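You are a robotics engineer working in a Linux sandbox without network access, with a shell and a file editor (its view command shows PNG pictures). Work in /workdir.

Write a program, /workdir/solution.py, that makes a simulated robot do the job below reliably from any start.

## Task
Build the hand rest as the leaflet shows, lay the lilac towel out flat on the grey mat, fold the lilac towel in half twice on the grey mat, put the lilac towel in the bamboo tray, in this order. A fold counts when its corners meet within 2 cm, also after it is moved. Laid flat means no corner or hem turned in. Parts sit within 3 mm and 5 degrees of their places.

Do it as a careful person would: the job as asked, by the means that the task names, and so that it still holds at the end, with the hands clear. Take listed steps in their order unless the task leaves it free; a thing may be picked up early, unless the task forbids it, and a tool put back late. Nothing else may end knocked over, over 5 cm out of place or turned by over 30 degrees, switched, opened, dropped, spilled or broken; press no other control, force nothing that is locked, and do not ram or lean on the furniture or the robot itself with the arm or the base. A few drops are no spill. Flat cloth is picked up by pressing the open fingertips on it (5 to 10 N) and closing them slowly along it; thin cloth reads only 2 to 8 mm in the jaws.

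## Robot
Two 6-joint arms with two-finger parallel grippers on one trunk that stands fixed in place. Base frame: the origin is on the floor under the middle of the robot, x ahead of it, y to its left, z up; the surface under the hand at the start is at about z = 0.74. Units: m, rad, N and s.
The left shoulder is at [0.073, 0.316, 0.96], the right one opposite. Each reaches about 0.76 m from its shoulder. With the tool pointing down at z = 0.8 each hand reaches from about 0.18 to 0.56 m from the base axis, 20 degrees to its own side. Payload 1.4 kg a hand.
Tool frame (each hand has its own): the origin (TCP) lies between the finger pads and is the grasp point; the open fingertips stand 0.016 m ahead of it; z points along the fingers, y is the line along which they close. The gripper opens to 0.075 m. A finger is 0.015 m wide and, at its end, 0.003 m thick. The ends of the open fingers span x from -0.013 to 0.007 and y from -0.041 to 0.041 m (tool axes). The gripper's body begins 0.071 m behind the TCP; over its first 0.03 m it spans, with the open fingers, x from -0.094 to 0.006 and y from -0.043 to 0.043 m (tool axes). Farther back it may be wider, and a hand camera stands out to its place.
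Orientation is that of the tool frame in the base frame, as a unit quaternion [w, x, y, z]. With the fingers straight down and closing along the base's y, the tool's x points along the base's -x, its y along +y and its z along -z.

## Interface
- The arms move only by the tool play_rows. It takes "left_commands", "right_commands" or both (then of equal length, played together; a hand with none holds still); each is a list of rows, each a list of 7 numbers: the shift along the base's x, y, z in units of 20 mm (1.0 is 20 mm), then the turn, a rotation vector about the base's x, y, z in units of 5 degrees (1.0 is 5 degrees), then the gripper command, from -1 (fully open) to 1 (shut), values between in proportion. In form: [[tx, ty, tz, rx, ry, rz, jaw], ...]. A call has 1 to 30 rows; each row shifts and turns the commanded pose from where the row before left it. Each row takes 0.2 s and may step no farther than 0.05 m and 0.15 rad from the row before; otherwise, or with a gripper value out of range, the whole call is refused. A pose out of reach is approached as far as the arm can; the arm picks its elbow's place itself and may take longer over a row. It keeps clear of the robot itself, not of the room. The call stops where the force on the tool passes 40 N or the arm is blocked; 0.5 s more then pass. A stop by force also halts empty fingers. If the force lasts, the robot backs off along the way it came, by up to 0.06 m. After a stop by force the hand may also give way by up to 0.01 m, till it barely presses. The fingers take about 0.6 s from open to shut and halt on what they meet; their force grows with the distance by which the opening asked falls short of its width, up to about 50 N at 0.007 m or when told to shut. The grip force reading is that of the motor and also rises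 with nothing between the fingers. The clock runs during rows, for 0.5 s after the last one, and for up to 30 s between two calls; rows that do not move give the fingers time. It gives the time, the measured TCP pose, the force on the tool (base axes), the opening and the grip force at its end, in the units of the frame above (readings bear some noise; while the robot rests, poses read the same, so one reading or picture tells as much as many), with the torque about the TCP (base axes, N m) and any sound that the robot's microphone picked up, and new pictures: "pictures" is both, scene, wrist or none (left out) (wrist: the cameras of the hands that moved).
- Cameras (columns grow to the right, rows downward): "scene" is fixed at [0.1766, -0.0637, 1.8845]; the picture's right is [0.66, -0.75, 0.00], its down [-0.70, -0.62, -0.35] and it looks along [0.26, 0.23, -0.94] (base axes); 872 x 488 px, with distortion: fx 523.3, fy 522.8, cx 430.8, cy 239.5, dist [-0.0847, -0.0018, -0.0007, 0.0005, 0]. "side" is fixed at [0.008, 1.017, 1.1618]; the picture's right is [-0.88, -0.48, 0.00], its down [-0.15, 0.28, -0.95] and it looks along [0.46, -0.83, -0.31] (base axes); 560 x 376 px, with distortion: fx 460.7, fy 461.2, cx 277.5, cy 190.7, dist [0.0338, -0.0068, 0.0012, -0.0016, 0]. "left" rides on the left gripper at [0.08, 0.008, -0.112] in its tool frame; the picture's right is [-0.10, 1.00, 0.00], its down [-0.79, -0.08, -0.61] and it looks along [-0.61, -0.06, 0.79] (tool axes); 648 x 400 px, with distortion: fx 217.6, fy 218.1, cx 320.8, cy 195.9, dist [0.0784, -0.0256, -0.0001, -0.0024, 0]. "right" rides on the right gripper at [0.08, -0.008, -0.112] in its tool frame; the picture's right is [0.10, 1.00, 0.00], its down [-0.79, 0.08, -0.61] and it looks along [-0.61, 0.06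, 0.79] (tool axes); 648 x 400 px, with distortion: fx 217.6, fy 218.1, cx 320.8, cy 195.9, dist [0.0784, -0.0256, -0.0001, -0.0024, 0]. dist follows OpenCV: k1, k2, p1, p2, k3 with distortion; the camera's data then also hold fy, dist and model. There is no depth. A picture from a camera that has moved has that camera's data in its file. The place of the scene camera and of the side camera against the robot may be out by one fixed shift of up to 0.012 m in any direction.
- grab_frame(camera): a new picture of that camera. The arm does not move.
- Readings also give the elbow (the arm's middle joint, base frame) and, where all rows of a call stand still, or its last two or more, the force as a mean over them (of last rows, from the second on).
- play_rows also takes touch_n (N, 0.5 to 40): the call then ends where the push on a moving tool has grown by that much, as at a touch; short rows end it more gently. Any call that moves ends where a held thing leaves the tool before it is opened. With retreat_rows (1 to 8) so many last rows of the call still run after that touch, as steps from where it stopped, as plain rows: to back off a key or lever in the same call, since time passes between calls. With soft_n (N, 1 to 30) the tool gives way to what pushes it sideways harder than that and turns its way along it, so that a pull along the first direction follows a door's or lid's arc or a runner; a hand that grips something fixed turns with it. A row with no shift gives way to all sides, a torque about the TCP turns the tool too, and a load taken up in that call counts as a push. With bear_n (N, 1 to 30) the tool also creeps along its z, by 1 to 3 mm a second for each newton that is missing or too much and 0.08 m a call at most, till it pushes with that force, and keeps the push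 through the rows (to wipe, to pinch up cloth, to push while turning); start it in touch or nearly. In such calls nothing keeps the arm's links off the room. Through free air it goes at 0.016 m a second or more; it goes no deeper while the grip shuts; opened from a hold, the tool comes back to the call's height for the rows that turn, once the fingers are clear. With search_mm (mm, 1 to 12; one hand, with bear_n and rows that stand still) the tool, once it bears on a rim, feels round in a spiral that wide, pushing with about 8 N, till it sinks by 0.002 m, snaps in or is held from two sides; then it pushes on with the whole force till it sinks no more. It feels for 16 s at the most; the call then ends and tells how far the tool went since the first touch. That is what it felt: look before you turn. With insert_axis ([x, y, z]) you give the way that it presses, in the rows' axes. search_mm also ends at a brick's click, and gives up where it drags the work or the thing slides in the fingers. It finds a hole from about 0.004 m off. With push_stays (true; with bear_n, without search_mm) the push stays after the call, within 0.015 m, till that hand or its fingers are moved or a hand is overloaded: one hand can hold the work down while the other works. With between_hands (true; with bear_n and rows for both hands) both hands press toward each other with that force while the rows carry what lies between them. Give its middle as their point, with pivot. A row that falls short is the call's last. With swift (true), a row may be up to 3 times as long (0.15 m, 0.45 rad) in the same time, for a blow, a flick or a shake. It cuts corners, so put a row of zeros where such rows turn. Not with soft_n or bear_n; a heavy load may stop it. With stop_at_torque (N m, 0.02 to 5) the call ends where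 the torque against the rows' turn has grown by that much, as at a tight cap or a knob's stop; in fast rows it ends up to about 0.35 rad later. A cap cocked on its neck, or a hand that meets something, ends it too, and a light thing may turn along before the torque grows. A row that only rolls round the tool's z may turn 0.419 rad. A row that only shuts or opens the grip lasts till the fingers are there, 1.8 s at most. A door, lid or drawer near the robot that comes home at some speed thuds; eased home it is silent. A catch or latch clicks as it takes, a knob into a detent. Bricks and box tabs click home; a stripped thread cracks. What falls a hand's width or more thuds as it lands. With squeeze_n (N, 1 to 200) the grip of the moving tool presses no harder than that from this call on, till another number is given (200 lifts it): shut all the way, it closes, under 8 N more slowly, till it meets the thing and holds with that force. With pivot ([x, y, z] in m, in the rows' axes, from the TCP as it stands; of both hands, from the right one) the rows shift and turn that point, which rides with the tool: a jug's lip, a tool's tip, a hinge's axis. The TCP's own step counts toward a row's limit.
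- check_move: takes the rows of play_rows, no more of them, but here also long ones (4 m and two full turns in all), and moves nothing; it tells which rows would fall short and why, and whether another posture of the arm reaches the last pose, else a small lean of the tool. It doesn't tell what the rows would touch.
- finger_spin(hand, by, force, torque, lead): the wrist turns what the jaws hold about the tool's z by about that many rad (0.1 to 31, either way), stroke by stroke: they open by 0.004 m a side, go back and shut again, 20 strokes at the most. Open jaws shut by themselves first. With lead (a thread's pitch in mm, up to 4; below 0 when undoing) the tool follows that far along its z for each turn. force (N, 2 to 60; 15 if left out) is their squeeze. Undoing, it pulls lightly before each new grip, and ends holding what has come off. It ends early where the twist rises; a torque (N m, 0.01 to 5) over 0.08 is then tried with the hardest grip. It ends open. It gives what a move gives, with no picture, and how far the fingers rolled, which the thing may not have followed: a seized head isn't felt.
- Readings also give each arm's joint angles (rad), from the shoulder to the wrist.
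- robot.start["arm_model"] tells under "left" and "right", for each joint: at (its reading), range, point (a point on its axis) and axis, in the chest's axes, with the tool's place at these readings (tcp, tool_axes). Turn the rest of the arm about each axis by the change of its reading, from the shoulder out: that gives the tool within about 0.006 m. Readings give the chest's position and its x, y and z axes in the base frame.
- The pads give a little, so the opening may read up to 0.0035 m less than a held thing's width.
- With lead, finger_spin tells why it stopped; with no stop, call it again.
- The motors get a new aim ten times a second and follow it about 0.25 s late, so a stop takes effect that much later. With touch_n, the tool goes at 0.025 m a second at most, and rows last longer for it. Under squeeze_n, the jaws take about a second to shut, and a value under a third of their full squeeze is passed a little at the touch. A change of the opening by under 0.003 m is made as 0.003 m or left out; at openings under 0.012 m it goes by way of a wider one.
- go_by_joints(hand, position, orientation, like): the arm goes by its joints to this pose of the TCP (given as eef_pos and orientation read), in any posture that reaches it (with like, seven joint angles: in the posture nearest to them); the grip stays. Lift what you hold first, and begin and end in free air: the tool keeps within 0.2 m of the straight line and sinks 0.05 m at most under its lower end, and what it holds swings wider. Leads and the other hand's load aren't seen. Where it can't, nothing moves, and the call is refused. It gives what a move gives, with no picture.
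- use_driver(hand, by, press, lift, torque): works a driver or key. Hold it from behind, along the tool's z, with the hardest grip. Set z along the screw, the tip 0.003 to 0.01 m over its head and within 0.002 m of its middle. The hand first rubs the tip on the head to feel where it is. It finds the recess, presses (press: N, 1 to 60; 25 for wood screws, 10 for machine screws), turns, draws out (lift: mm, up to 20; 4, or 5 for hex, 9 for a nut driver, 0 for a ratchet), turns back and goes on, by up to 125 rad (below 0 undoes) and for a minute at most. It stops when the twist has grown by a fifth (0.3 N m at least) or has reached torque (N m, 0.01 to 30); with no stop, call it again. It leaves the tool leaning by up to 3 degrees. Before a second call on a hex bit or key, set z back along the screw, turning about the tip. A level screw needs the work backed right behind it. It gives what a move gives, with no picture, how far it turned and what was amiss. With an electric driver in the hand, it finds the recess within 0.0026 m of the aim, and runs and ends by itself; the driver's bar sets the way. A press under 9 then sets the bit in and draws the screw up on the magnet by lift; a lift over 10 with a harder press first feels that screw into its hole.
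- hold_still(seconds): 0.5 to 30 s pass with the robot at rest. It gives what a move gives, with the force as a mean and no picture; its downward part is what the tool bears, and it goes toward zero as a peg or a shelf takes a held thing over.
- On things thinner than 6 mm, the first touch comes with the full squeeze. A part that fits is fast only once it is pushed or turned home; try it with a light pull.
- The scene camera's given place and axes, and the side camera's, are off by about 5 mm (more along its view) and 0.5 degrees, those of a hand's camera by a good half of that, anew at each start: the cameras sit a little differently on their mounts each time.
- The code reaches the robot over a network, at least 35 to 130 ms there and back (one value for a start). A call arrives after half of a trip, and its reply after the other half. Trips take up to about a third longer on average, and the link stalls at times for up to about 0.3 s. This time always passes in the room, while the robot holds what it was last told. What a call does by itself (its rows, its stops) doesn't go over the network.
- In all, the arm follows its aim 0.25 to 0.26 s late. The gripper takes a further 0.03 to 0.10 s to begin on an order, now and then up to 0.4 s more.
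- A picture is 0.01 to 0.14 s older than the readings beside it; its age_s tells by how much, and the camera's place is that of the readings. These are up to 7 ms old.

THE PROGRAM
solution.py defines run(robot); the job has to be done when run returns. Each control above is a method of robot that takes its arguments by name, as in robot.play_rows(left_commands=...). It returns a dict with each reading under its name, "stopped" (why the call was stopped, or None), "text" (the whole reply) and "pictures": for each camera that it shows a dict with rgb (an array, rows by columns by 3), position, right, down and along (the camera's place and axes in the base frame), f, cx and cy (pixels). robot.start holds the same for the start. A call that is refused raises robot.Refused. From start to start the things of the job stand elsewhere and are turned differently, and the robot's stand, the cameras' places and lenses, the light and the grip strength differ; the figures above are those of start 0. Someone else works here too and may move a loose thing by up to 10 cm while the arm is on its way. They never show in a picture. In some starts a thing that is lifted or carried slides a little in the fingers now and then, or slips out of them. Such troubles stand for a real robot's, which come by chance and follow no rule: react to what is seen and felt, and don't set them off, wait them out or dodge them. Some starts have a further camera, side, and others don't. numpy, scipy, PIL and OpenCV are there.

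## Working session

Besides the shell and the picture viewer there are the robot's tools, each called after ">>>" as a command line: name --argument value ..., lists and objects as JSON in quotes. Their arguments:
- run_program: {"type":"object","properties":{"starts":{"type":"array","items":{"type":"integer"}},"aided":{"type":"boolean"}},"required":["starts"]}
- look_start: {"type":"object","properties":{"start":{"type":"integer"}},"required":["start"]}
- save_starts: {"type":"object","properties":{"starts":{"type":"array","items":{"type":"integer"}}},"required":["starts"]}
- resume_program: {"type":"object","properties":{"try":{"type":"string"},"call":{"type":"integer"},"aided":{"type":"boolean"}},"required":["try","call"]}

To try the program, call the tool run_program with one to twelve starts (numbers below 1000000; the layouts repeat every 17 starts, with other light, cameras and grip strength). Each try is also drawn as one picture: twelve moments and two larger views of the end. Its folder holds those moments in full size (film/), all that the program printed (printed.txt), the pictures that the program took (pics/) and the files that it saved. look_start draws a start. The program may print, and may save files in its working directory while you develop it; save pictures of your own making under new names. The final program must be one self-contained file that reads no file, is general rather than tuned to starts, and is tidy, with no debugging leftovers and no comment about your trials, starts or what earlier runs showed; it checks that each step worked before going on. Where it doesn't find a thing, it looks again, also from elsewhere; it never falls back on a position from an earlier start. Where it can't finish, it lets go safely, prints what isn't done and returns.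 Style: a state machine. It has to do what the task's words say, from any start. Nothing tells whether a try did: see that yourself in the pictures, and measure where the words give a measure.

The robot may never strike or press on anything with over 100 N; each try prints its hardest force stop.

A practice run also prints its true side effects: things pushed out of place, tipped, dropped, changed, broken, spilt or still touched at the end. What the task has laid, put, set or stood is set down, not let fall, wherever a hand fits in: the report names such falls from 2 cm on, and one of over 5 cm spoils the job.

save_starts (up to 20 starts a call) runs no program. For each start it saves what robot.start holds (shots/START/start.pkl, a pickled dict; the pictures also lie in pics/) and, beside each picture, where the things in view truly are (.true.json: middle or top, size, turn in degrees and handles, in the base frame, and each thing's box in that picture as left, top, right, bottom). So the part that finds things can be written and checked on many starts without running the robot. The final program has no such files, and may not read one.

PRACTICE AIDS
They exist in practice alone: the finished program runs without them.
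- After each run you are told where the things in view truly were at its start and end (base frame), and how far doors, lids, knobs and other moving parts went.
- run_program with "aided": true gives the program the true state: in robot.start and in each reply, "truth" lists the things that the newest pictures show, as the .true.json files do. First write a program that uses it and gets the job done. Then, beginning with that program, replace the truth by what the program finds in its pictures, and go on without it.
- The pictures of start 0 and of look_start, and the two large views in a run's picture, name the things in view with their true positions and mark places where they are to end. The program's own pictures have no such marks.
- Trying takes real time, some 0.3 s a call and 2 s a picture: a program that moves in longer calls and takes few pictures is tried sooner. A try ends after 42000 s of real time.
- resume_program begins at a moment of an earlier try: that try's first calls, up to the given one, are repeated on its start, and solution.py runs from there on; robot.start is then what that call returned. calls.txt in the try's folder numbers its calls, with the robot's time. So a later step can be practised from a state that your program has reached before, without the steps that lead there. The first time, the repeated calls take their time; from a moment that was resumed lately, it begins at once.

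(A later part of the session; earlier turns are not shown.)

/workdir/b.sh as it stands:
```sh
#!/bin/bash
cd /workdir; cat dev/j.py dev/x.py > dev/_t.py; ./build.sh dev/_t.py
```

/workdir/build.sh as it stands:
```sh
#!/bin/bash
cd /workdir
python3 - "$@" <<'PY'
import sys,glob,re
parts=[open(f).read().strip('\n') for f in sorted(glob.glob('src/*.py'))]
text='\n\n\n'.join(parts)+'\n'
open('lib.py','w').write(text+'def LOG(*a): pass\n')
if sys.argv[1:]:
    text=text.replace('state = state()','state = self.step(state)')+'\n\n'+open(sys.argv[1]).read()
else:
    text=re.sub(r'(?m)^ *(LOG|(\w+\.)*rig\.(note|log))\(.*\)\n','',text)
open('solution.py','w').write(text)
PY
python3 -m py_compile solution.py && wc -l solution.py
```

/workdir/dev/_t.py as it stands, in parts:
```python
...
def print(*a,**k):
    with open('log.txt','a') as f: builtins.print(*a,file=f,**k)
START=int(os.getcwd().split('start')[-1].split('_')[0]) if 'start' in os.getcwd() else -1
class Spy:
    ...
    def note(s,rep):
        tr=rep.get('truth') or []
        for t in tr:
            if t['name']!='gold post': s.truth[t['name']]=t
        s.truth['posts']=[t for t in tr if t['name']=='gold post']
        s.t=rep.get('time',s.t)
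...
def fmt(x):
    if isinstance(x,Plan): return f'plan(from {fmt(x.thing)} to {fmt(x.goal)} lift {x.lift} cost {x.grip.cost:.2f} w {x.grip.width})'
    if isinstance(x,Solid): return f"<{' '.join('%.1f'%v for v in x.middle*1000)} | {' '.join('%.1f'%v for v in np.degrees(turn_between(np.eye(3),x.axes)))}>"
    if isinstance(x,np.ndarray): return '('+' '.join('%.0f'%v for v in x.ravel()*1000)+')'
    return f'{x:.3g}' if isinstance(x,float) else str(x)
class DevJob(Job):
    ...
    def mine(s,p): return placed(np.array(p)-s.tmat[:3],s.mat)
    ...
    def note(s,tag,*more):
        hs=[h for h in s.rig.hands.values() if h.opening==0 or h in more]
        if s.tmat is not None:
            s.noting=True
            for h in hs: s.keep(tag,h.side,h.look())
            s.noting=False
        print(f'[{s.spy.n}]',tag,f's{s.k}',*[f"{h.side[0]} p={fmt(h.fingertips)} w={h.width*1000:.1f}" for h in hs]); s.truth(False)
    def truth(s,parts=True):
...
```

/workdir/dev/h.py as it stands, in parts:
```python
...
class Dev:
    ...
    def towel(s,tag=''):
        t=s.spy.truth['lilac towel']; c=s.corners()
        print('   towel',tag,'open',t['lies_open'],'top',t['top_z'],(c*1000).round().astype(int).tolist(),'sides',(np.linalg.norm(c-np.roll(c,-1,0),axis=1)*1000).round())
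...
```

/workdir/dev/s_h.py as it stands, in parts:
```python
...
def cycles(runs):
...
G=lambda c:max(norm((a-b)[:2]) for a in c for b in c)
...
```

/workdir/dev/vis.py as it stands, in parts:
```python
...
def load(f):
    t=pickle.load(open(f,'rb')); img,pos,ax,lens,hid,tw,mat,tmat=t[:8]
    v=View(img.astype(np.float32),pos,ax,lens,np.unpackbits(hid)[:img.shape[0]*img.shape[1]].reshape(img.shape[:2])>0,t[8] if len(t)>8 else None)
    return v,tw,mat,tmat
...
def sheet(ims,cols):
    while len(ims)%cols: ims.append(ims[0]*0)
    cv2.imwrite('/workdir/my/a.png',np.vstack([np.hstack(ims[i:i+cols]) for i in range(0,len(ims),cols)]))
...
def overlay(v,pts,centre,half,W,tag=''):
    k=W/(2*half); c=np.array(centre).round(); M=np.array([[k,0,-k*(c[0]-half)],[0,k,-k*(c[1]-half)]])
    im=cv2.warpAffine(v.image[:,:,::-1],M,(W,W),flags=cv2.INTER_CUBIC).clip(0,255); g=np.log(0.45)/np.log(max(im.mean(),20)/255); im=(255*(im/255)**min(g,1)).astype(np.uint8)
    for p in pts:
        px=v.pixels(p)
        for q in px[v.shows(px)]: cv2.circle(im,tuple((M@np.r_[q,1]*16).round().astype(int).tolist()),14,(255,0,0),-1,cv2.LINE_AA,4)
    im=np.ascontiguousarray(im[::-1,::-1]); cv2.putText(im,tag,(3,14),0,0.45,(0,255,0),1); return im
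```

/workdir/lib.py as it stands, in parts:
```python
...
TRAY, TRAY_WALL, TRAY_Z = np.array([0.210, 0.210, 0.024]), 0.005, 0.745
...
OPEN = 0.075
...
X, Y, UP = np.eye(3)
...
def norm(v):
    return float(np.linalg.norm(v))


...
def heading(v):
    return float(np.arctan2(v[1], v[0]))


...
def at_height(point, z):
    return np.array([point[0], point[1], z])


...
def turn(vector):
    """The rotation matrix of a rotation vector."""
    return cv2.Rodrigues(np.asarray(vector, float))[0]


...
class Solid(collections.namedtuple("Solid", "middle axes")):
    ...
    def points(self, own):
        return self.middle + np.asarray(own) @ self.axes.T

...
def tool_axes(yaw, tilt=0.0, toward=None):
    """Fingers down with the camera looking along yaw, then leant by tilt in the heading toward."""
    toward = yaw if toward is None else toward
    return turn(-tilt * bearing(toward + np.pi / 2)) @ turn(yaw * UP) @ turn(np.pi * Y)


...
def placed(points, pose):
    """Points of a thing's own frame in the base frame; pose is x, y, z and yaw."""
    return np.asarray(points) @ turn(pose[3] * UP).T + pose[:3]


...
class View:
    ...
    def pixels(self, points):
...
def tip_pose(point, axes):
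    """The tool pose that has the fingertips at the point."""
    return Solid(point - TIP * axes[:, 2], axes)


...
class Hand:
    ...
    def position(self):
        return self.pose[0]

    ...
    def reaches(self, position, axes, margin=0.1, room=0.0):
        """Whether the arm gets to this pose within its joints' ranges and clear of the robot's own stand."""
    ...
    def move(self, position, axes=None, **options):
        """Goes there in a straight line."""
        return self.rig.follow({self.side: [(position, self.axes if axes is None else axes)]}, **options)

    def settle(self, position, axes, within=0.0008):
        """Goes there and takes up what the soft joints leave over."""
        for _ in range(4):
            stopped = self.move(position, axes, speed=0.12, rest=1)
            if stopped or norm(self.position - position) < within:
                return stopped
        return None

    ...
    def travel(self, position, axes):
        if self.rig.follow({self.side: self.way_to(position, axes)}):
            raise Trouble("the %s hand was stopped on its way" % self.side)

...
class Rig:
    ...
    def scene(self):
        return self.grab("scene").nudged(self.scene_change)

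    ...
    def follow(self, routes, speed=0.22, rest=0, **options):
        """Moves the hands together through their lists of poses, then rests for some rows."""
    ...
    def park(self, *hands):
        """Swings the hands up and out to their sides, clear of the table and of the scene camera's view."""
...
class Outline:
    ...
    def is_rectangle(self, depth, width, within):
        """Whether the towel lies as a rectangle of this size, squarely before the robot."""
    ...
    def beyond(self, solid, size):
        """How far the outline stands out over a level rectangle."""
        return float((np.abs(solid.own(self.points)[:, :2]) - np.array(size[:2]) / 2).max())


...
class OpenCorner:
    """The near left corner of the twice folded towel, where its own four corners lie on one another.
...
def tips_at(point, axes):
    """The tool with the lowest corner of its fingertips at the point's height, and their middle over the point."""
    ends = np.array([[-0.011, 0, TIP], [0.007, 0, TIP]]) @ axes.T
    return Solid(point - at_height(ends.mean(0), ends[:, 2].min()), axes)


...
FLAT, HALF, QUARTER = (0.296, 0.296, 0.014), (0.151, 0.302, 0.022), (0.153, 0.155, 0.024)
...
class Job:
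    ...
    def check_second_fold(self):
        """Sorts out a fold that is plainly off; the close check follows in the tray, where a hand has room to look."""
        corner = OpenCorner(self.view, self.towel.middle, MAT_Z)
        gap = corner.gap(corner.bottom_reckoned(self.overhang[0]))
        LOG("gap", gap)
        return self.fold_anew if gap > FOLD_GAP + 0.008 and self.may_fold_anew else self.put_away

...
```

```bash
cd /workdir/dev && cat > s_z.py <<'E'
from s_h import *
import itertools
R=[r for r in cycles(sys.argv[1:]) if 'p' in r and 'pdown' in r and 's' in r and 'sfolded' in r and G(r['p'])<40]
for hand in 'lr':
    Q=[r for r in R if r['shand']==hand]
    if not Q: continue
    F=np.array([np.r_[(r['f'][1]-r['f'][0])[:2],(r['f'][2]-r['f'][3])[:2]] for r in Q],float)
    S=np.array([(r['s'][1:]-r['s'][0])[:,:2].ravel() for r in Q],float); P=np.array([(r['p'][1:]-r['p'][0])[:,:2].ravel() for r in Q],float)
    print(hand,len(Q)); print(' fold1',F.mean(0).round(1),F.std(0).round(1)); print(' fold2',S.mean(0).round(1),S.std(0).round(1)); print(' tray ',P.mean(0).round(1),P.std(0).round(1)); print(' change',(P-S).mean(0).round(1),(P-S).std(0).round(1))
    A=np.c_[F-F.mean(0),np.ones(len(F))]
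    for n,y in (('c1y',P[:,1]),('c2-c3 y',P[:,3]-P[:,5]),('c3y',P[:,5]),('c1x',P[:,0]),('c2-c3 x',P[:,2]-P[:,4]),('c3x',P[:,4])):
        k=np.linalg.lstsq(A,y,rcond=None)[0]; print('  ',n,k.round(2),'sd',y.std().round(1),(y-A@k).std().round(1))
    def g(d1,d2,d3,dx):
        c=np.concatenate([np.zeros((len(P),1,2)),P.reshape(-1,3,2)],1)+np.array([[0,0],[0,d1],[dx,d3+d2],[dx,d3]])
        return np.linalg.norm(c[:,:,None]-c[:,None],axis=3).max((1,2))
    print('  now',g(0,0,0,0).mean().round(1),(g(0,0,0,0)<=20).mean().round(2))
    best=sorted((g(*d).mean().round(1),d,(g(*d)<=20).mean().round(2)) for d in itertools.product((-4,0,3),(0,-3,-6),(-2,0,2,4,6),(-2,0,2)))
    print('  ',best[:3]); print('  ',[b for b in best if b[1][0]==0 and b[1][1]==0][:2],[b for b in best if b[1][0]>=0 and b[1][1]==-3][:2])
E
python3 s_z.py 082 088; sed -n '/== first_fold/,/== check_tray/p' ../runs/088_start122/log.txt | head -90 | cut -c1-190
```

```text
l 34
 fold1 [-1.   6.  -3.6 14.2] [5.4 4.8 7.2 4.1]
 fold2 [-1.7  6.9  1.5 14.   4.5  1.7] [4.8 3.6 4.6 4.  6.2 5.9]
 tray  [ 0.5  8.5  0.8 12.3 -1.2 -2.4] [4.9 4.7 6.9 5.1 6.2 8.4]
 change [ 2.2  1.6 -0.7 -1.6 -5.7 -4.1] [2.9 2.6 5.3 4.6 5.4 4.6]
   c1y [-0.15  0.7  -0.08  0.08  8.47] sd 4.7 3.4
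   c2-c3 y [ 0.2  -0.45  0.15 -0.38 14.68] sd 5.6 4.6
   c3y [-0.46  1.33 -0.03 -0.14 -2.35] sd 8.4 6.5
   c1x [0.68 0.07 0.17 0.03 0.5 ] sd 4.9 2.4
   c2-c3 x [ 0.14 -0.45  0.75  0.13  1.94] sd 6.0 2.7
   c3x [ 0.45  0.16 -0.4  -0.34 -1.18] sd 6.2 5.0
  now 19.1 0.65
   [(np.float64(14.6), (-4, -6, 0, 0), np.float64(0.94)), (np.float64(14.7), (-4, -6, 0, 2), np.float64(0.94)), (np.float64(14.8), (-4, -6, 0, -2), np.float64(0.94))]
   [(np.float64(19.0), (0, 0, -2, 0), np.float64(0.59)), (np.float64(19.0), (0, 0, -2, 2), np.float64(0.62))] [(np.float64(17.4), (0, -3, 0, 0), np.float64(0.74)), (np.float64(17.4), (0, -3, 0, 2), np.float64(0.76))]
r 16
 fold1 [-3.8  7.8 -2.2 16.1] [4.  3.2 2.9 2.1]
 fold2 [-4.2  9.3 -0.3 10.9  3.6  3.6] [4.6 3.9 4.2 6.4 4.7 6.7]
 tray  [-1.6 10.5  1.8 11.2 -1.  -1.6] [3.3 4.2 3.7 5.4 3.5 6.7]
 change [ 2.6  1.2  2.1  0.3 -4.6 -5.1] [2.1 2.1 2.7 3.5 3.7 3.4]
   c1y [ 0.37  0.66 -0.04  0.37 10.5 ] sd 4.2 3.2
   c2-c3 y [-0.21 -0.27  0.3  -0.5  12.75] sd 5.2 4.9
   c3y [-0.07  0.54 -0.75  1.52 -1.56] sd 6.7 4.8
   c1x [ 0.64  0.13  0.37  0.07 -1.56] sd 3.3 1.7
   c2-c3 x [-0.06 -0.13  0.7  -0.52  2.75] sd 3.3 2.2
   c3x [ 0.17  0.06 -0.32  0.33 -1.  ] sd 3.5 3.3
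  now 17.5 0.81
   [(np.float64(12.7), (-4, -6, 0, 0), np.float64(1.0)), (np.float64(12.9), (-4, -6, 0, 2), np.float64(1.0)), (np.float64(12.9), (-4, -6, 2, 0), np.float64(1.0))]
   [(np.float64(17.5), (0, 0, 0, 0), np.float64(0.81)), (np.float64(17.5), (0, 0, 0, 2), np.float64(0.88))] [(np.float64(16.0), (0, -3, 0, 0), np.float64(0.88)), (np.float64(16.0), (0, -3, 0, 2), np.float64(0.94))]
== first_fold call 306 t=451.1 real=572
[308] look left (340 217 745) (-2 6 -0) 0.632
[309] look right (344 -84 745) (-2 -4 -0) 0.887
[311] look left (639 218 745) (-4 2 -0) 0.791
[312] look right (641 -84 745) (-4 -3 -0) 0.844
[315] touch (635 214 748) (635 -78 748)
[316] bear (636 213 747) (635 -77 746)
[318] shut (628 201 747) (630 -63 747)
[321] pinched s49 l p=(628 200 754) w=2.0 r p=(630 -64 754) w=2.1
     T open 1.0 (628 -66 752) (346 -81 744) (343 213 749) (626 203 756) gaps [282, 398, 269, 294, 398, 283]
[323] off (3 -1 1) (1 2 0)
[325] folded s51 l p=(347 209 757) w=1.8 r p=(353 -56 756) w=2.0
     T open 0.49 (356 -57 757) (345 -82 744) (342 214 745) (347 209 761) gaps [27, 271, 266, 296, 291, 7]
== survey_towel call 327 t=480.4 real=631
[330] tray 0.599 (679 -227) 0
[330] rectangle (144 298 150 309) 0.00492 0.00406
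   s52 area 0.52
     T open 0.49 (345 -63 754) (346 -82 744) (342 214 746) (339 220 753) gaps [19, 277, 283, 296, 302, 6]
== check_first_fold call 330 t=489.2 real=637
[330] overhang (3 1)
== second_fold call 330 t=489.2 real=637
[332] edge right (416 223 745) (0 0 0) (-52 -999 0)
[334] edge right (417 -82 745) (-1 -1 0) (-7 1000 0)
[336] touch (407 -73 746)
[337] bear (407 -72 745)
[339] shut (405 -61 746)
[341] pinched s53 r p=(407 -60 756) w=4.1
     T open 0.49 (345 -63 759) (351 -82 748) (342 214 746) (340 217 753) gaps [19, 277, 280, 296, 299, 3]
[343] off (4 1 -1)
[344] folded s54 r p=(405 201 765) w=4.1
     T open 0.26 (346 218 767) (350 204 777) (342 215 745) (340 218 751) gaps [14, 5, 5, 13, 17, 3]
   !! 346 ['right hand out of reach, approached as far as the arm can: row 4 (row 4: the arm is stretched; short by 0.01 m and 0.0 rad)']
== survey_towel call 346 t=515.1 real=697
[349] tray 0.6 (679 -227) 0
[349] rectangle (149 158 153 161) 0.00798 0.0214
   s55 area 0.28
     T open 0.28 (347 226 756) (348 216 769) (342 215 745) (339 218 750) gaps [10, 12, 11, 6, 9, 4]
== check_second_fold call 349 t=523.1 real=703
[349] corners (345 217 764) (0 0 -6 2 4 -11 7 -13 -3 6)
[349] gap 0.0213
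== put_away call 349 t=523.1 real=703
[351] look right (493 83 756) (-0 7 11) 0.487
[353] touch (489 89 752)
[354] bear (489 91 751)
[356] shut (479 108 753)
[358] pinched s56 r p=(476 105 759) w=5.5
     T open 0.27 (347 226 756) (346 210 769) (342 214 745) (339 218 750) gaps [16, 13, 11, 5, 10, 4]
[360] off (2 1 2)
[362] off (2 -1 3)
[363] down s57 r p=(740 -281 774) w=5.2
     T open 0.26 (611 -164 759) (607 -183 773) (606 -182 748) (605 -175 754) gaps [19, 18, 12, 1, 8, 7]
== survey_towel call 365 t=554.1 real=803
[367] tray 0.608 (685 -233) 0
   s58 area 0.27
     T open 0.27 (611 -164 759) (606 -183 773) (606 -182 748) (605 -175 754) gaps [19, 18, 12, 0, 8, 7]
== check_tray call 367 t=559.5 real=807
== first_fold call 437 t=686.3 real=1076
[439] look left (341 224 745) (-11 5 -0) 0.474
[440] look right (343 -68 745) (-2 -3 -0) 0.724
[442] look left (631 229 745) (-12 2 -0) 0.879
[443] look right (643 -66 745) (-4 -1 -0) 0.759
[446] touch (627 223 748) (636 -62 748)
[447] bear (628 222 746) (637 -60 747)
[449] shut (623 210 746) (632 -47 747)
[452] pinched s78 l p=(622 209 752) w=2.5 r p=(630 -48 753) w=2.1
     T open 0.98 (343 221 744) (620 211 749) (627 -52 754) (349 -65 756) gaps [277, 393, 286, 263, 386, 278]
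[454] off (16 -5 4) (0 2 1)
[456] folded s80 l p=(359 212 760) w=2.4 r p=(352 -40 757) w=2.0
     T open 0.4 (341 222 743) (363 212 758) (356 -39 762) (348 -64 756) gaps [24, 261, 286, 251, 276, 26]
== survey_towel call 458 t=715.2 real=1146
[461] tray 0.595 (679 -227) 0
   s81 area 0.52
     T open 0.51 (344 222 744) (301 230 754) (325 -53 745) (348 -64 755) gaps 
== unfold_towel call 461 t=723.9 real=1153
[465] touch (328 188 751)
[466] bear (328 189 747)
   !stop 467 stopped in row 10 (right hand): the held thing left the tool; the commanded pose is now the measured one
[468] shut (331 190 748)
[470] pinched s82 r p=(330 188 758) w=0.0
     T open 0.52 (343 221 744) (303 229 749) (326 -52 745) (348 -64 756) gaps 
[473] trouble s82
     T open 0.52 (342 220 744) (303 229 750) (326 -52 745) (348 -64 756) gaps 
unfold towel: the towel could not be pinched
== recover call 473 t=746.4 real=1198
== survey_towel call 475 t=753.8 real=1202
[476] tray 0.596 (679 -227) 0
   s83 area 0.53
     T open 0.52 (342 220 744) (303 229 750) (326 -52 745) (348 -64 756) gaps 
== spread_towel call 476 t=753.8 real=1203
[476] pair 0.404 0.294 (460 230 745) (464 -63 745)
```

```bash
cd /workdir; ls -d runs/0[5-8]* | cut -d_ -f1 | sort | uniq -c | awk '{printf "%s:%s ",$2,$1}'; grep -ah "^     variant" runs/0[5-8]*/log.txt | sed "s/: [^,}]*//g" | sort | uniq -c
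```

```text
runs/050:1 runs/051:1 runs/052:12 runs/053:1 runs/054:1 runs/055:1 runs/056:1 runs/057:1 runs/058:1 runs/059:1 runs/060:1 runs/061:1 runs/062:1 runs/063:1 runs/064:1 runs/065:1 runs/066:1 runs/067:1 runs/068:1 runs/069:1 runs/070:1 runs/071:1 runs/072:1 runs/073:1 runs/074:12 runs/075:1 runs/076:1 runs/077:1 runs/078:1 runs/079:12 runs/080:12 runs/081:12 runs/082:12 runs/083:1 runs/084:1 runs/085:1 runs/086:1 runs/087:12 runs/088:6      43      variant {'bow', 'left', 'right', 'z2', 's3'}
     26      variant {'legs', 'lead', 'h1', 'near2'}
      9      variant {'legs', 4, 6), 'lead', 'h1', 'near2'}
```

```bash
cd /workdir && cat > dev/x.py <<'E'
DevJob.KEEP=('check_tray',)
def show(s,tag):
    s.note(tag,s.rig.right)
    c=s.mine(s.spy.truth['lilac towel']['own_corners']); c=c[np.argsort(c[:,2])]
    print('   >>',tag,fmt(c[0]),*[fmt(x-c[0]) for x in c[1:]],'G%.0f'%(1000*max(norm((a-b)[:2]) for a in c for b in c)))
def pat(s,corner,over,at=0.007,lean=0.12):
    hand=s.rig.right
    ahead,right=corner.ahead,corner.right
    own=corner.own(corner.outline); out=own[own[:,0]<0.04][:,1].min()
    wall=(s.tray.points(np.array([0,TRAY[1]/2-TRAY_WALL,0]))-corner.top)@right
    print('   out',out,'wall',wall)
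    start=max(out-0.010,wall+0.011)
    P=lambda r,z:at_height(corner.top+at*ahead+r*right,TRAY_Z+z)
    axes=turn(-lean*ahead)@tool_axes(heading(ahead))
    tilt=next(t for t in np.arange(0,1.0,0.025) if all(hand.reaches(*tip_pose(P(start,z),turn(-lean*ahead)@tool_axes(heading(ahead),t))) for z in (0,0.04)))
    axes=turn(-lean*ahead)@tool_axes(heading(ahead),tilt); print('   tilt',tilt,axes[:,2])
    hand.opening=0.0
    hand.travel(*tips_at(P(start,0.04),axes)); hand.settle(*tips_at(P(start,0.028),axes))
    hand.move(*tips_at(P(start,-0.006),axes),touch_n=4); show(s,'down')
    low=hand.position[2]+0.002
    goal=tips_at(P(over-0.003,0),axes).middle
    hand.move(hand.position+0.002*UP,axes)
    for _ in range(2): hand.move(at_height(goal,low),axes,speed=0.03,rest=1)
    show(s,'pushed')
    back=tips_at(P(start+0.003,0),axes).middle
    s.rig.follow({'right':[(at_height(back,low),axes),(at_height(back,low+0.04),axes)]},speed=0.06)
    show(s,'off'); hand.opening=OPEN
def check_tray(s):
    corner=OpenCorner(s.view,s.towel.middle,TRAY_Z); show(s,'before')
    pat(s,corner,0.0)
    s.rig.park(); s.view=s.rig.scene(); show(s,'later')
    pat(s,corner,0.006)
    s.rig.park(); s.view=s.rig.scene(); show(s,'later')
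DevJob.check_tray=check_tray
E
./b.sh; grep -a -B4 '== check_tray' runs/088_start122/log.txt | grep -a '== survey' | cut -c1-60;  grep -a -B4 '== check_tray' runs/088_start119/log.txt | grep -a '== survey' | cut -c1-60
```

```text
2611 solution.py
== survey_towel call 365 t=554.1 real=803
== survey_towel call 584 t=932.8 real=1761
== survey_towel call 781 t=1299.8 real=2888
== survey_towel call 1021 t=1724.4 real=4024
== survey_towel call 1151 t=1967.0 real=4693
== survey_towel call 1281 t=2195.1 real=5218
== survey_towel call 1641 t=2819.5 real=6786
== survey_towel call 1746 t=3026.1 real=7304
== survey_towel call 297 t=430.0 real=682
== survey_towel call 404 t=617.5 real=1101
== survey_towel call 733 t=1179.2 real=2814
== survey_towel call 872 t=1428.4 real=3387
== survey_towel call 1243 t=2060.9 real=5114
```

>>> resume_program --try "088_start122" --call 365 --aided true

```text
start 122: the program ran to its end; ended at 606 s after 35 calls; force stops 0; side effects: none; picture: runs/089_start122/film.png
truly, at the start (base frame, m): hand rest foot middle [0.641, 0.435, 0.749], turned 78.0 degrees; wrist cushion middle [0.494, 0.513, 0.76], turned 64.0 degrees; gold post middle [0.383, 0.397, 0.772], turned -6.0 degrees; gold post middle [0.342, 0.414, 0.772], turned 12.0 degrees; gold post middle [0.388, 0.564, 0.772], turned -144.0 degrees; lilac towel middle [0.442, -0.239, 0.759], its own corners [[0.511, -0.144, 0.743], [0.48, -0.274, 0.743], [0.515, -0.323, 0.746], [0.297, -0.2, 0.75]], 35% lying open; grey mat top [0.512, 0.1, 0.741], turned -90.0 degrees; tray top [0.677, -0.23, 0.745], turned -90.0 degrees
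truly, at the end (base frame, m): hand rest foot middle [0.461, 0.458, 0.749], turned 155.0 degrees; wrist cushion middle [0.46, 0.458, 0.821], turned -25.0 degrees; gold post middle [0.524, 0.429, 0.779], turned -8.0 degrees; gold post middle [0.46, 0.458, 0.779], turned 11.0 degrees; gold post middle [0.397, 0.488, 0.779], turned -155.0 degrees; lilac towel middle [0.676, -0.24, 0.758], its own corners [[0.608, -0.172, 0.752], [0.6, -0.184, 0.773], [0.601, -0.185, 0.749], [0.602, -0.183, 0.755]], 26% lying open; grey mat top [0.512, 0.1, 0.741], turned -90.0 degrees; tray top [0.677, -0.23, 0.745], turned -90.0 degrees
```

```bash
cd /workdir && grep -av 'T open' runs/089_start122/log.txt | cut -c1-170; cat > dev/t_pat.py <<'E'
from vis import *
ims=[]
for f in sorted(glob.glob(f'/workdir/runs/{sys.argv[1]}_start*/s*_right.pkl')):
    if sys.argv[2:] and not any(k in f for k in sys.argv[2:]): continue
    v,tw,mat,tmat=load(f); c=placed(np.array(tw['own_corners'])-tmat[:3],mat)
    im=overlay(v,[c],v.pixels(c.mean(0)),70,300,os.path.basename(f)[:-10]); ims.append(im)
sheet(ims[:18],6)
E
cd dev; python3 t_pat.py 089
```

```text
resumed /workdir/my/state/122_554.1.pkl 554.1
== survey_towel call 365 t=554.1 real=0
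[367] tray 0.609 (685 -233) 0
   s1 area 0.27
== check_tray call 367 t=559.5 real=5
[368] before s2 r p=(132 -583 965) w=36.3
   >> before (606 -182 748) (-1 7 6) (5 18 11) (-0 -1 25) G20
   out -0.018225821851320354 wall -0.042050319517416404
   tilt 0.375 [ 0.37  -0.097 -0.924]
[375] down s3 r p=(607 -157 749) w=0.0
   >> down (606 -182 748) (-1 7 6) (5 18 11) (-0 -1 25) G20
[379] pushed s4 r p=(611 -182 753) w=0.0
   >> pushed (609 -184 753) (-1 -1 5) (8 -5 11) (1 -9 35) G10
[381] off s5 r p=(607 -161 788) w=0.0
   >> off (607 -182 748) (-1 5 6) (6 13 9) (-0 -2 26) G16
[384] later s7 r p=(129 -582 966) w=74.8
   >> later (607 -182 748) (-1 5 6) (6 13 9) (-0 -2 26) G16
   out -0.018225821851320354 wall -0.042050319517416404
   tilt 0.375 [ 0.37  -0.097 -0.924]
[391] down s8 r p=(608 -156 748) w=0.0
   >> down (607 -182 748) (-1 5 6) (6 13 9) (-0 -2 26) G16
[395] pushed s9 r p=(610 -188 749) w=0.0
   >> pushed (608 -191 751) (-0 -8 5) (7 -2 7) (-0 -6 29) G9
[397] off s10 r p=(609 -161 790) w=0.0
   >> off (607 -186 749) (7 13 3) (1 2 6) (-1 1 24) G15
[400] later s12 r p=(129 -583 963) w=74.8
   >> later (607 -186 749) (7 13 3) (1 2 6) (-1 1 24) G15
END 0
```

View /workdir/my/a.png

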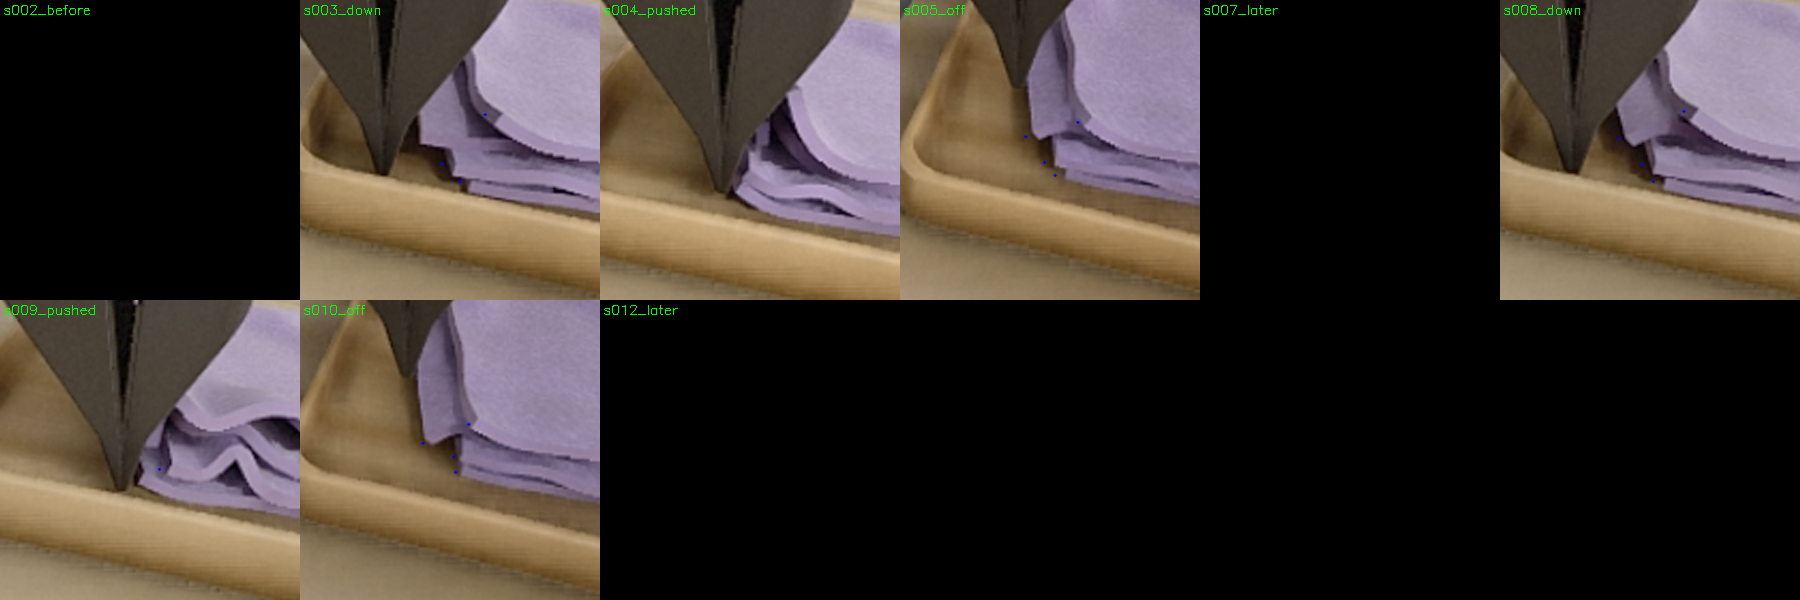

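```bash
cd /workdir && python3 - <<'E'
s=open('dev/x.py').read()
a=s.index("    low=hand.position[2]")
s=s[:a]+'''    low=hand.position[2]+0.002
    hand.move(hand.position+0.002*UP,axes)
    for o,a,z in strokes:
        at=a; goal=at_height(tips_at(P(o-0.003,0),axes).middle,low+z); back=at_height(tips_at(P(start+0.003,0),axes).middle,low+z)
        hand.settle(back,axes,0.002)
        for _ in range(2): hand.move(goal,axes,speed=0.03,rest=1)
        hand.move(back,axes,speed=0.06); show(s,f'off{o},{a},{z}')
    hand.move(back+0.04*UP,axes); hand.opening=OPEN
def check_tray(s):
    corner=OpenCorner(s.view,s.towel.middle,TRAY_Z); show(s,'before')
    pat(s,corner,[(0.0,0.007,0)]*3+[(0.0,0.025,0),(0.0,0.045,0),(0.0,0.007,0),(0.004,0.007,0.006),(0.004,0.007,0.006),(0.01,0.007,0.006)])
    s.rig.park(); s.view=s.rig.scene(); show(s,'later')
DevJob.check_tray=check_tray
'''
s=s.replace("def pat(s,corner,over,","def pat(s,corner,strokes,")
open('dev/x.py','w').write(s)
E
./b.sh
```

```text
2609 solution.py
```

>>> resume_program --try "088_start122" --call 365 --aided true

```text
start 122: the program ran to its end; ended at 627 s after 64 calls; force stops 0; side effects: none; picture: runs/090_start122/film.png
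truly, at the start (base frame, m): hand rest foot middle [0.641, 0.435, 0.749], turned 78.0 degrees; wrist cushion middle [0.494, 0.513, 0.76], turned 64.0 degrees; gold post middle [0.383, 0.397, 0.772], turned -6.0 degrees; gold post middle [0.342, 0.414, 0.772], turned 12.0 degrees; gold post middle [0.388, 0.564, 0.772], turned -144.0 degrees; lilac towel middle [0.442, -0.239, 0.759], its own corners [[0.511, -0.144, 0.743], [0.48, -0.274, 0.743], [0.515, -0.323, 0.746], [0.297, -0.2, 0.75]], 35% lying open; grey mat top [0.512, 0.1, 0.741], turned -90.0 degrees; tray top [0.677, -0.23, 0.745], turned -90.0 degrees
truly, at the end (base frame, m): hand rest foot middle [0.461, 0.458, 0.749], turned 155.0 degrees; wrist cushion middle [0.46, 0.458, 0.821], turned -25.0 degrees; gold post middle [0.524, 0.429, 0.779], turned -8.0 degrees; gold post middle [0.46, 0.458, 0.779], turned 11.0 degrees; gold post middle [0.397, 0.488, 0.779], turned -155.0 degrees; lilac towel middle [0.675, -0.239, 0.758], its own corners [[0.609, -0.168, 0.756], [0.601, -0.183, 0.773], [0.599, -0.184, 0.748], [0.601, -0.181, 0.753]], 26% lying open; grey mat top [0.512, 0.1, 0.741], turned -90.0 degrees; tray top [0.677, -0.23, 0.745], turned -90.0 degrees
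```

```bash
cd /workdir && grep -a '>>\|CRASH\|!' runs/090_start122/log.txt | cut -c1-170
```

```text
   >> before (606 -182 748) (-1 7 6) (5 18 11) (-0 -1 25) G20
   >> down (606 -182 748) (-1 7 6) (5 18 11) (-0 -1 25) G20
   >> off0.0,0.007,0 (606 -183 748) (1 4 6) (7 16 7) (1 -1 25) G18
   >> off0.0,0.007,0 (607 -183 749) (1 3 5) (7 15 6) (1 -1 25) G17
   >> off0.0,0.007,0 (607 -183 749) (6 15 6) (1 3 6) (1 -1 25) G17
   >> off0.0,0.025,0 (606 -183 748) (8 13 5) (2 2 6) (1 -2 26) G17
   !! 399 ['right hand out of reach, approached as far as the arm can: row 1 (row 1: the arm is stretched; short by 0.011 m and 0.0 rad)']
   !! 400 ['right hand out of reach, approached as far as the arm can: row 2 (row 2: the arm is stretched; short by 0.007 m and 0.0 rad)']
   !! 401 ['right hand out of reach, approached as far as the arm can: row 2 (row 2: the arm is stretched; short by 0.006 m and 0.0 rad)']
   !! 402 ['right hand out of reach, approached as far as the arm can: row 1 (row 1: the arm is stretched; short by 0.006 m and 0.0 rad)']
   >> off0.0,0.045,0 (606 -183 749) (8 9 4) (2 1 7) (2 -3 26) G13
   >> off0.0,0.007,0 (605 -182 749) (9 12 4) (3 1 5) (2 -3 25) G17
   >> off0.004,0.007,0.006 (605 -183 749) (9 13 4) (3 2 6) (2 -1 23) G16
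   >> off0.004,0.007,0.006 (606 -184 748) (8 15 6) (1 3 6) (0 0 23) G17
   >> off0.01,0.007,0.006 (605 -185 748) (2 3 5) (10 16 8) (2 1 25) G19
   >> later (605 -185 748) (2 3 5) (10 16 8) (2 1 25) G19
```

```bash
cd /workdir && python3 - <<'E'
s=open('dev/x.py').read()
s=s.replace("hand.reaches(*tip_pose(P(start,z),","hand.reaches(*tip_pose(P(start,z)+ahead*0.075,")
a=s.index("    pat(s,corner,[")
b=s.index("    s.rig.park()")
s=s[:a]+"    pat(s,corner,[(0.002,0.08,0),(0.002,0.06,0),(0.002,0.04,0),(0.002,0.025,0),(0.006,0.06,0),(0.006,0.04,0),(0.012,0.06,0),(0.012,0.04,0)])\n"+s[b:]
open('dev/x.py','w').write(s)
E
./b.sh
```

```text
2609 solution.py
```

>>> resume_program --try "088_start122" --call 365 --aided true

```text
start 122: the program ran to its end; ended at 631 s after 64 calls; force stops 0; side effects: none; picture: runs/091_start122/film.png
truly, at the start (base frame, m): hand rest foot middle [0.641, 0.435, 0.749], turned 78.0 degrees; wrist cushion middle [0.494, 0.513, 0.76], turned 64.0 degrees; gold post middle [0.383, 0.397, 0.772], turned -6.0 degrees; gold post middle [0.342, 0.414, 0.772], turned 12.0 degrees; gold post middle [0.388, 0.564, 0.772], turned -144.0 degrees; lilac towel middle [0.442, -0.239, 0.759], its own corners [[0.511, -0.144, 0.743], [0.48, -0.274, 0.743], [0.515, -0.323, 0.746], [0.297, -0.2, 0.75]], 35% lying open; grey mat top [0.512, 0.1, 0.741], turned -90.0 degrees; tray top [0.677, -0.23, 0.745], turned -90.0 degrees
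truly, at the end (base frame, m): hand rest foot middle [0.461, 0.458, 0.749], turned 155.0 degrees; wrist cushion middle [0.46, 0.458, 0.821], turned -25.0 degrees; gold post middle [0.524, 0.429, 0.779], turned -8.0 degrees; gold post middle [0.46, 0.458, 0.779], turned 11.0 degrees; gold post middle [0.397, 0.488, 0.779], turned -155.0 degrees; lilac towel middle [0.674, -0.245, 0.758], its own corners [[0.607, -0.181, 0.75], [0.597, -0.194, 0.775], [0.604, -0.193, 0.748], [0.601, -0.19, 0.753]], 25% lying open; grey mat top [0.512, 0.1, 0.741], turned -90.0 degrees; tray top [0.676, -0.23, 0.745], turned -90.0 degrees
```

```bash
cd /workdir && grep -a '>>\|CRASH\|!\|tilt' runs/091_start122/log.txt | cut -c1-170
```

```text
   >> before (606 -182 748) (-1 7 6) (5 18 11) (-0 -1 25) G20
   tilt 0.65 [ 0.608 -0.072 -0.79 ]
   >> down (606 -182 748) (-1 7 6) (5 18 11) (-0 -1 25) G20
   >> off0.002,0.08,0 (606 -181 748) (3 6 5) (9 16 10) (1 -5 25) G22
   >> off0.002,0.06,0 (606 -181 748) (3 5 5) (9 15 10) (-0 -7 25) G24
   >> off0.002,0.04,0 (607 -181 748) (2 2 6) (9 13 9) (-1 -7 25) G22
   >> off0.002,0.025,0 (608 -182 748) (1 1 5) (9 11 11) (-2 -6 26) G20
   >> off0.006,0.06,0 (608 -182 748) (-1 1 6) (7 11 9) (-4 -9 25) G23
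   >> off0.006,0.04,0 (608 -181 748) (-0 -1 6) (7 9 8) (-3 -9 25) G21
   >> off0.012,0.06,0 (611 -183 748) (-3 0 5) (3 11 7) (-7 -10 24) G23
   >> off0.012,0.04,0 (610 -194 748) (3 12 2) (-3 3 5) (-7 -1 27) G16
   >> later (610 -194 748) (3 12 2) (-3 3 5) (-7 -1 27) G16
```

```bash
cd /workdir && cat > dev/x.py <<'E'
DevJob.KEEP=('check_tray',)
DevJob.MOST_FOLDINGS=7
def show(s,tag):
    s.note(tag,s.rig.right)
    c=s.mine(s.spy.truth['lilac towel']['own_corners'])
    print('   >>',tag,*[fmt(x) for x in c],'G%.0f'%(1000*max(norm((a-b)[:2]) for a in c for b in c)))
def pat(s,corner,overs,at,lean):
    hand=s.rig.right
    ahead,right=corner.ahead,corner.right
    own=corner.own(corner.outline); out=own[own[:,0]<at+0.03][:,1].min()
    wall=(s.tray.points(np.array([0,TRAY[1]/2-TRAY_WALL,0]))-corner.top)@right
    start=max(out-0.009,wall+0.012)
    P=lambda r,z:at_height(corner.top+at*ahead+r*right,TRAY_Z+z)
    A=lambda t:turn(-lean*ahead)@tool_axes(heading(ahead),t)
    tilt=next(t for t in np.arange(0,1.2,0.025) if all(hand.reaches(*tips_at(P(start,z),A(t))) for z in (0,0.04)))
    axes=A(tilt); print('   >> pat',dict(at=at,lean=lean,out=round(out,4),wall=round(wall,4),tilt=round(tilt,2),beyond=round(s.towel.beyond(s.tray,TRAY),4)),fmt(corner.top))
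    hand.opening=0.0
    hand.travel(*tips_at(P(start,0.04),axes)); hand.settle(*tips_at(P(start,0.028),axes))
    hand.move(*tips_at(P(start,-0.006),axes),touch_n=4); show(s,'down')
    low=hand.position[2]+0.002
    hand.move(hand.position+0.002*UP,axes)
    for o in overs:
        goal=at_height(tips_at(P(o-0.003,0),axes).middle,low); back=at_height(tips_at(P(start+0.002,0),axes).middle,low)
        for _ in range(2): hand.move(goal,axes,speed=0.03,rest=1)
        hand.move(back,axes,speed=0.06); show(s,f'off{o*1000:.0f}')
    hand.move(back+0.04*UP,axes); hand.opening=OPEN
def check_tray(s):
    s.npat=getattr(s,'npat',0)+1
    if s.towel.beyond(s.tray, TRAY) < 0.0 and s.towel.is_rectangle(*QUARTER):
        corner=OpenCorner(s.view,s.towel.middle,TRAY_Z); show(s,'before'); k=START+s.npat
        pat(s,corner,[-0.005,-0.002,0.001,0.004,0.008],[0.008,0.022,0.038][k%3],[0.17,0.3][k//3%2])
        s.rig.park(); s.view=s.rig.scene(); show(s,'later')
    return s.fold_anew if s.npat<4 and s.may_fold_anew else None
DevJob.check_tray=check_tray
DevJob.check_second_fold=lambda s:s.put_away
DevJob.check_second_fold.__name__='check_second_fold'
E
./b.sh
```

```text
2613 solution.py
```

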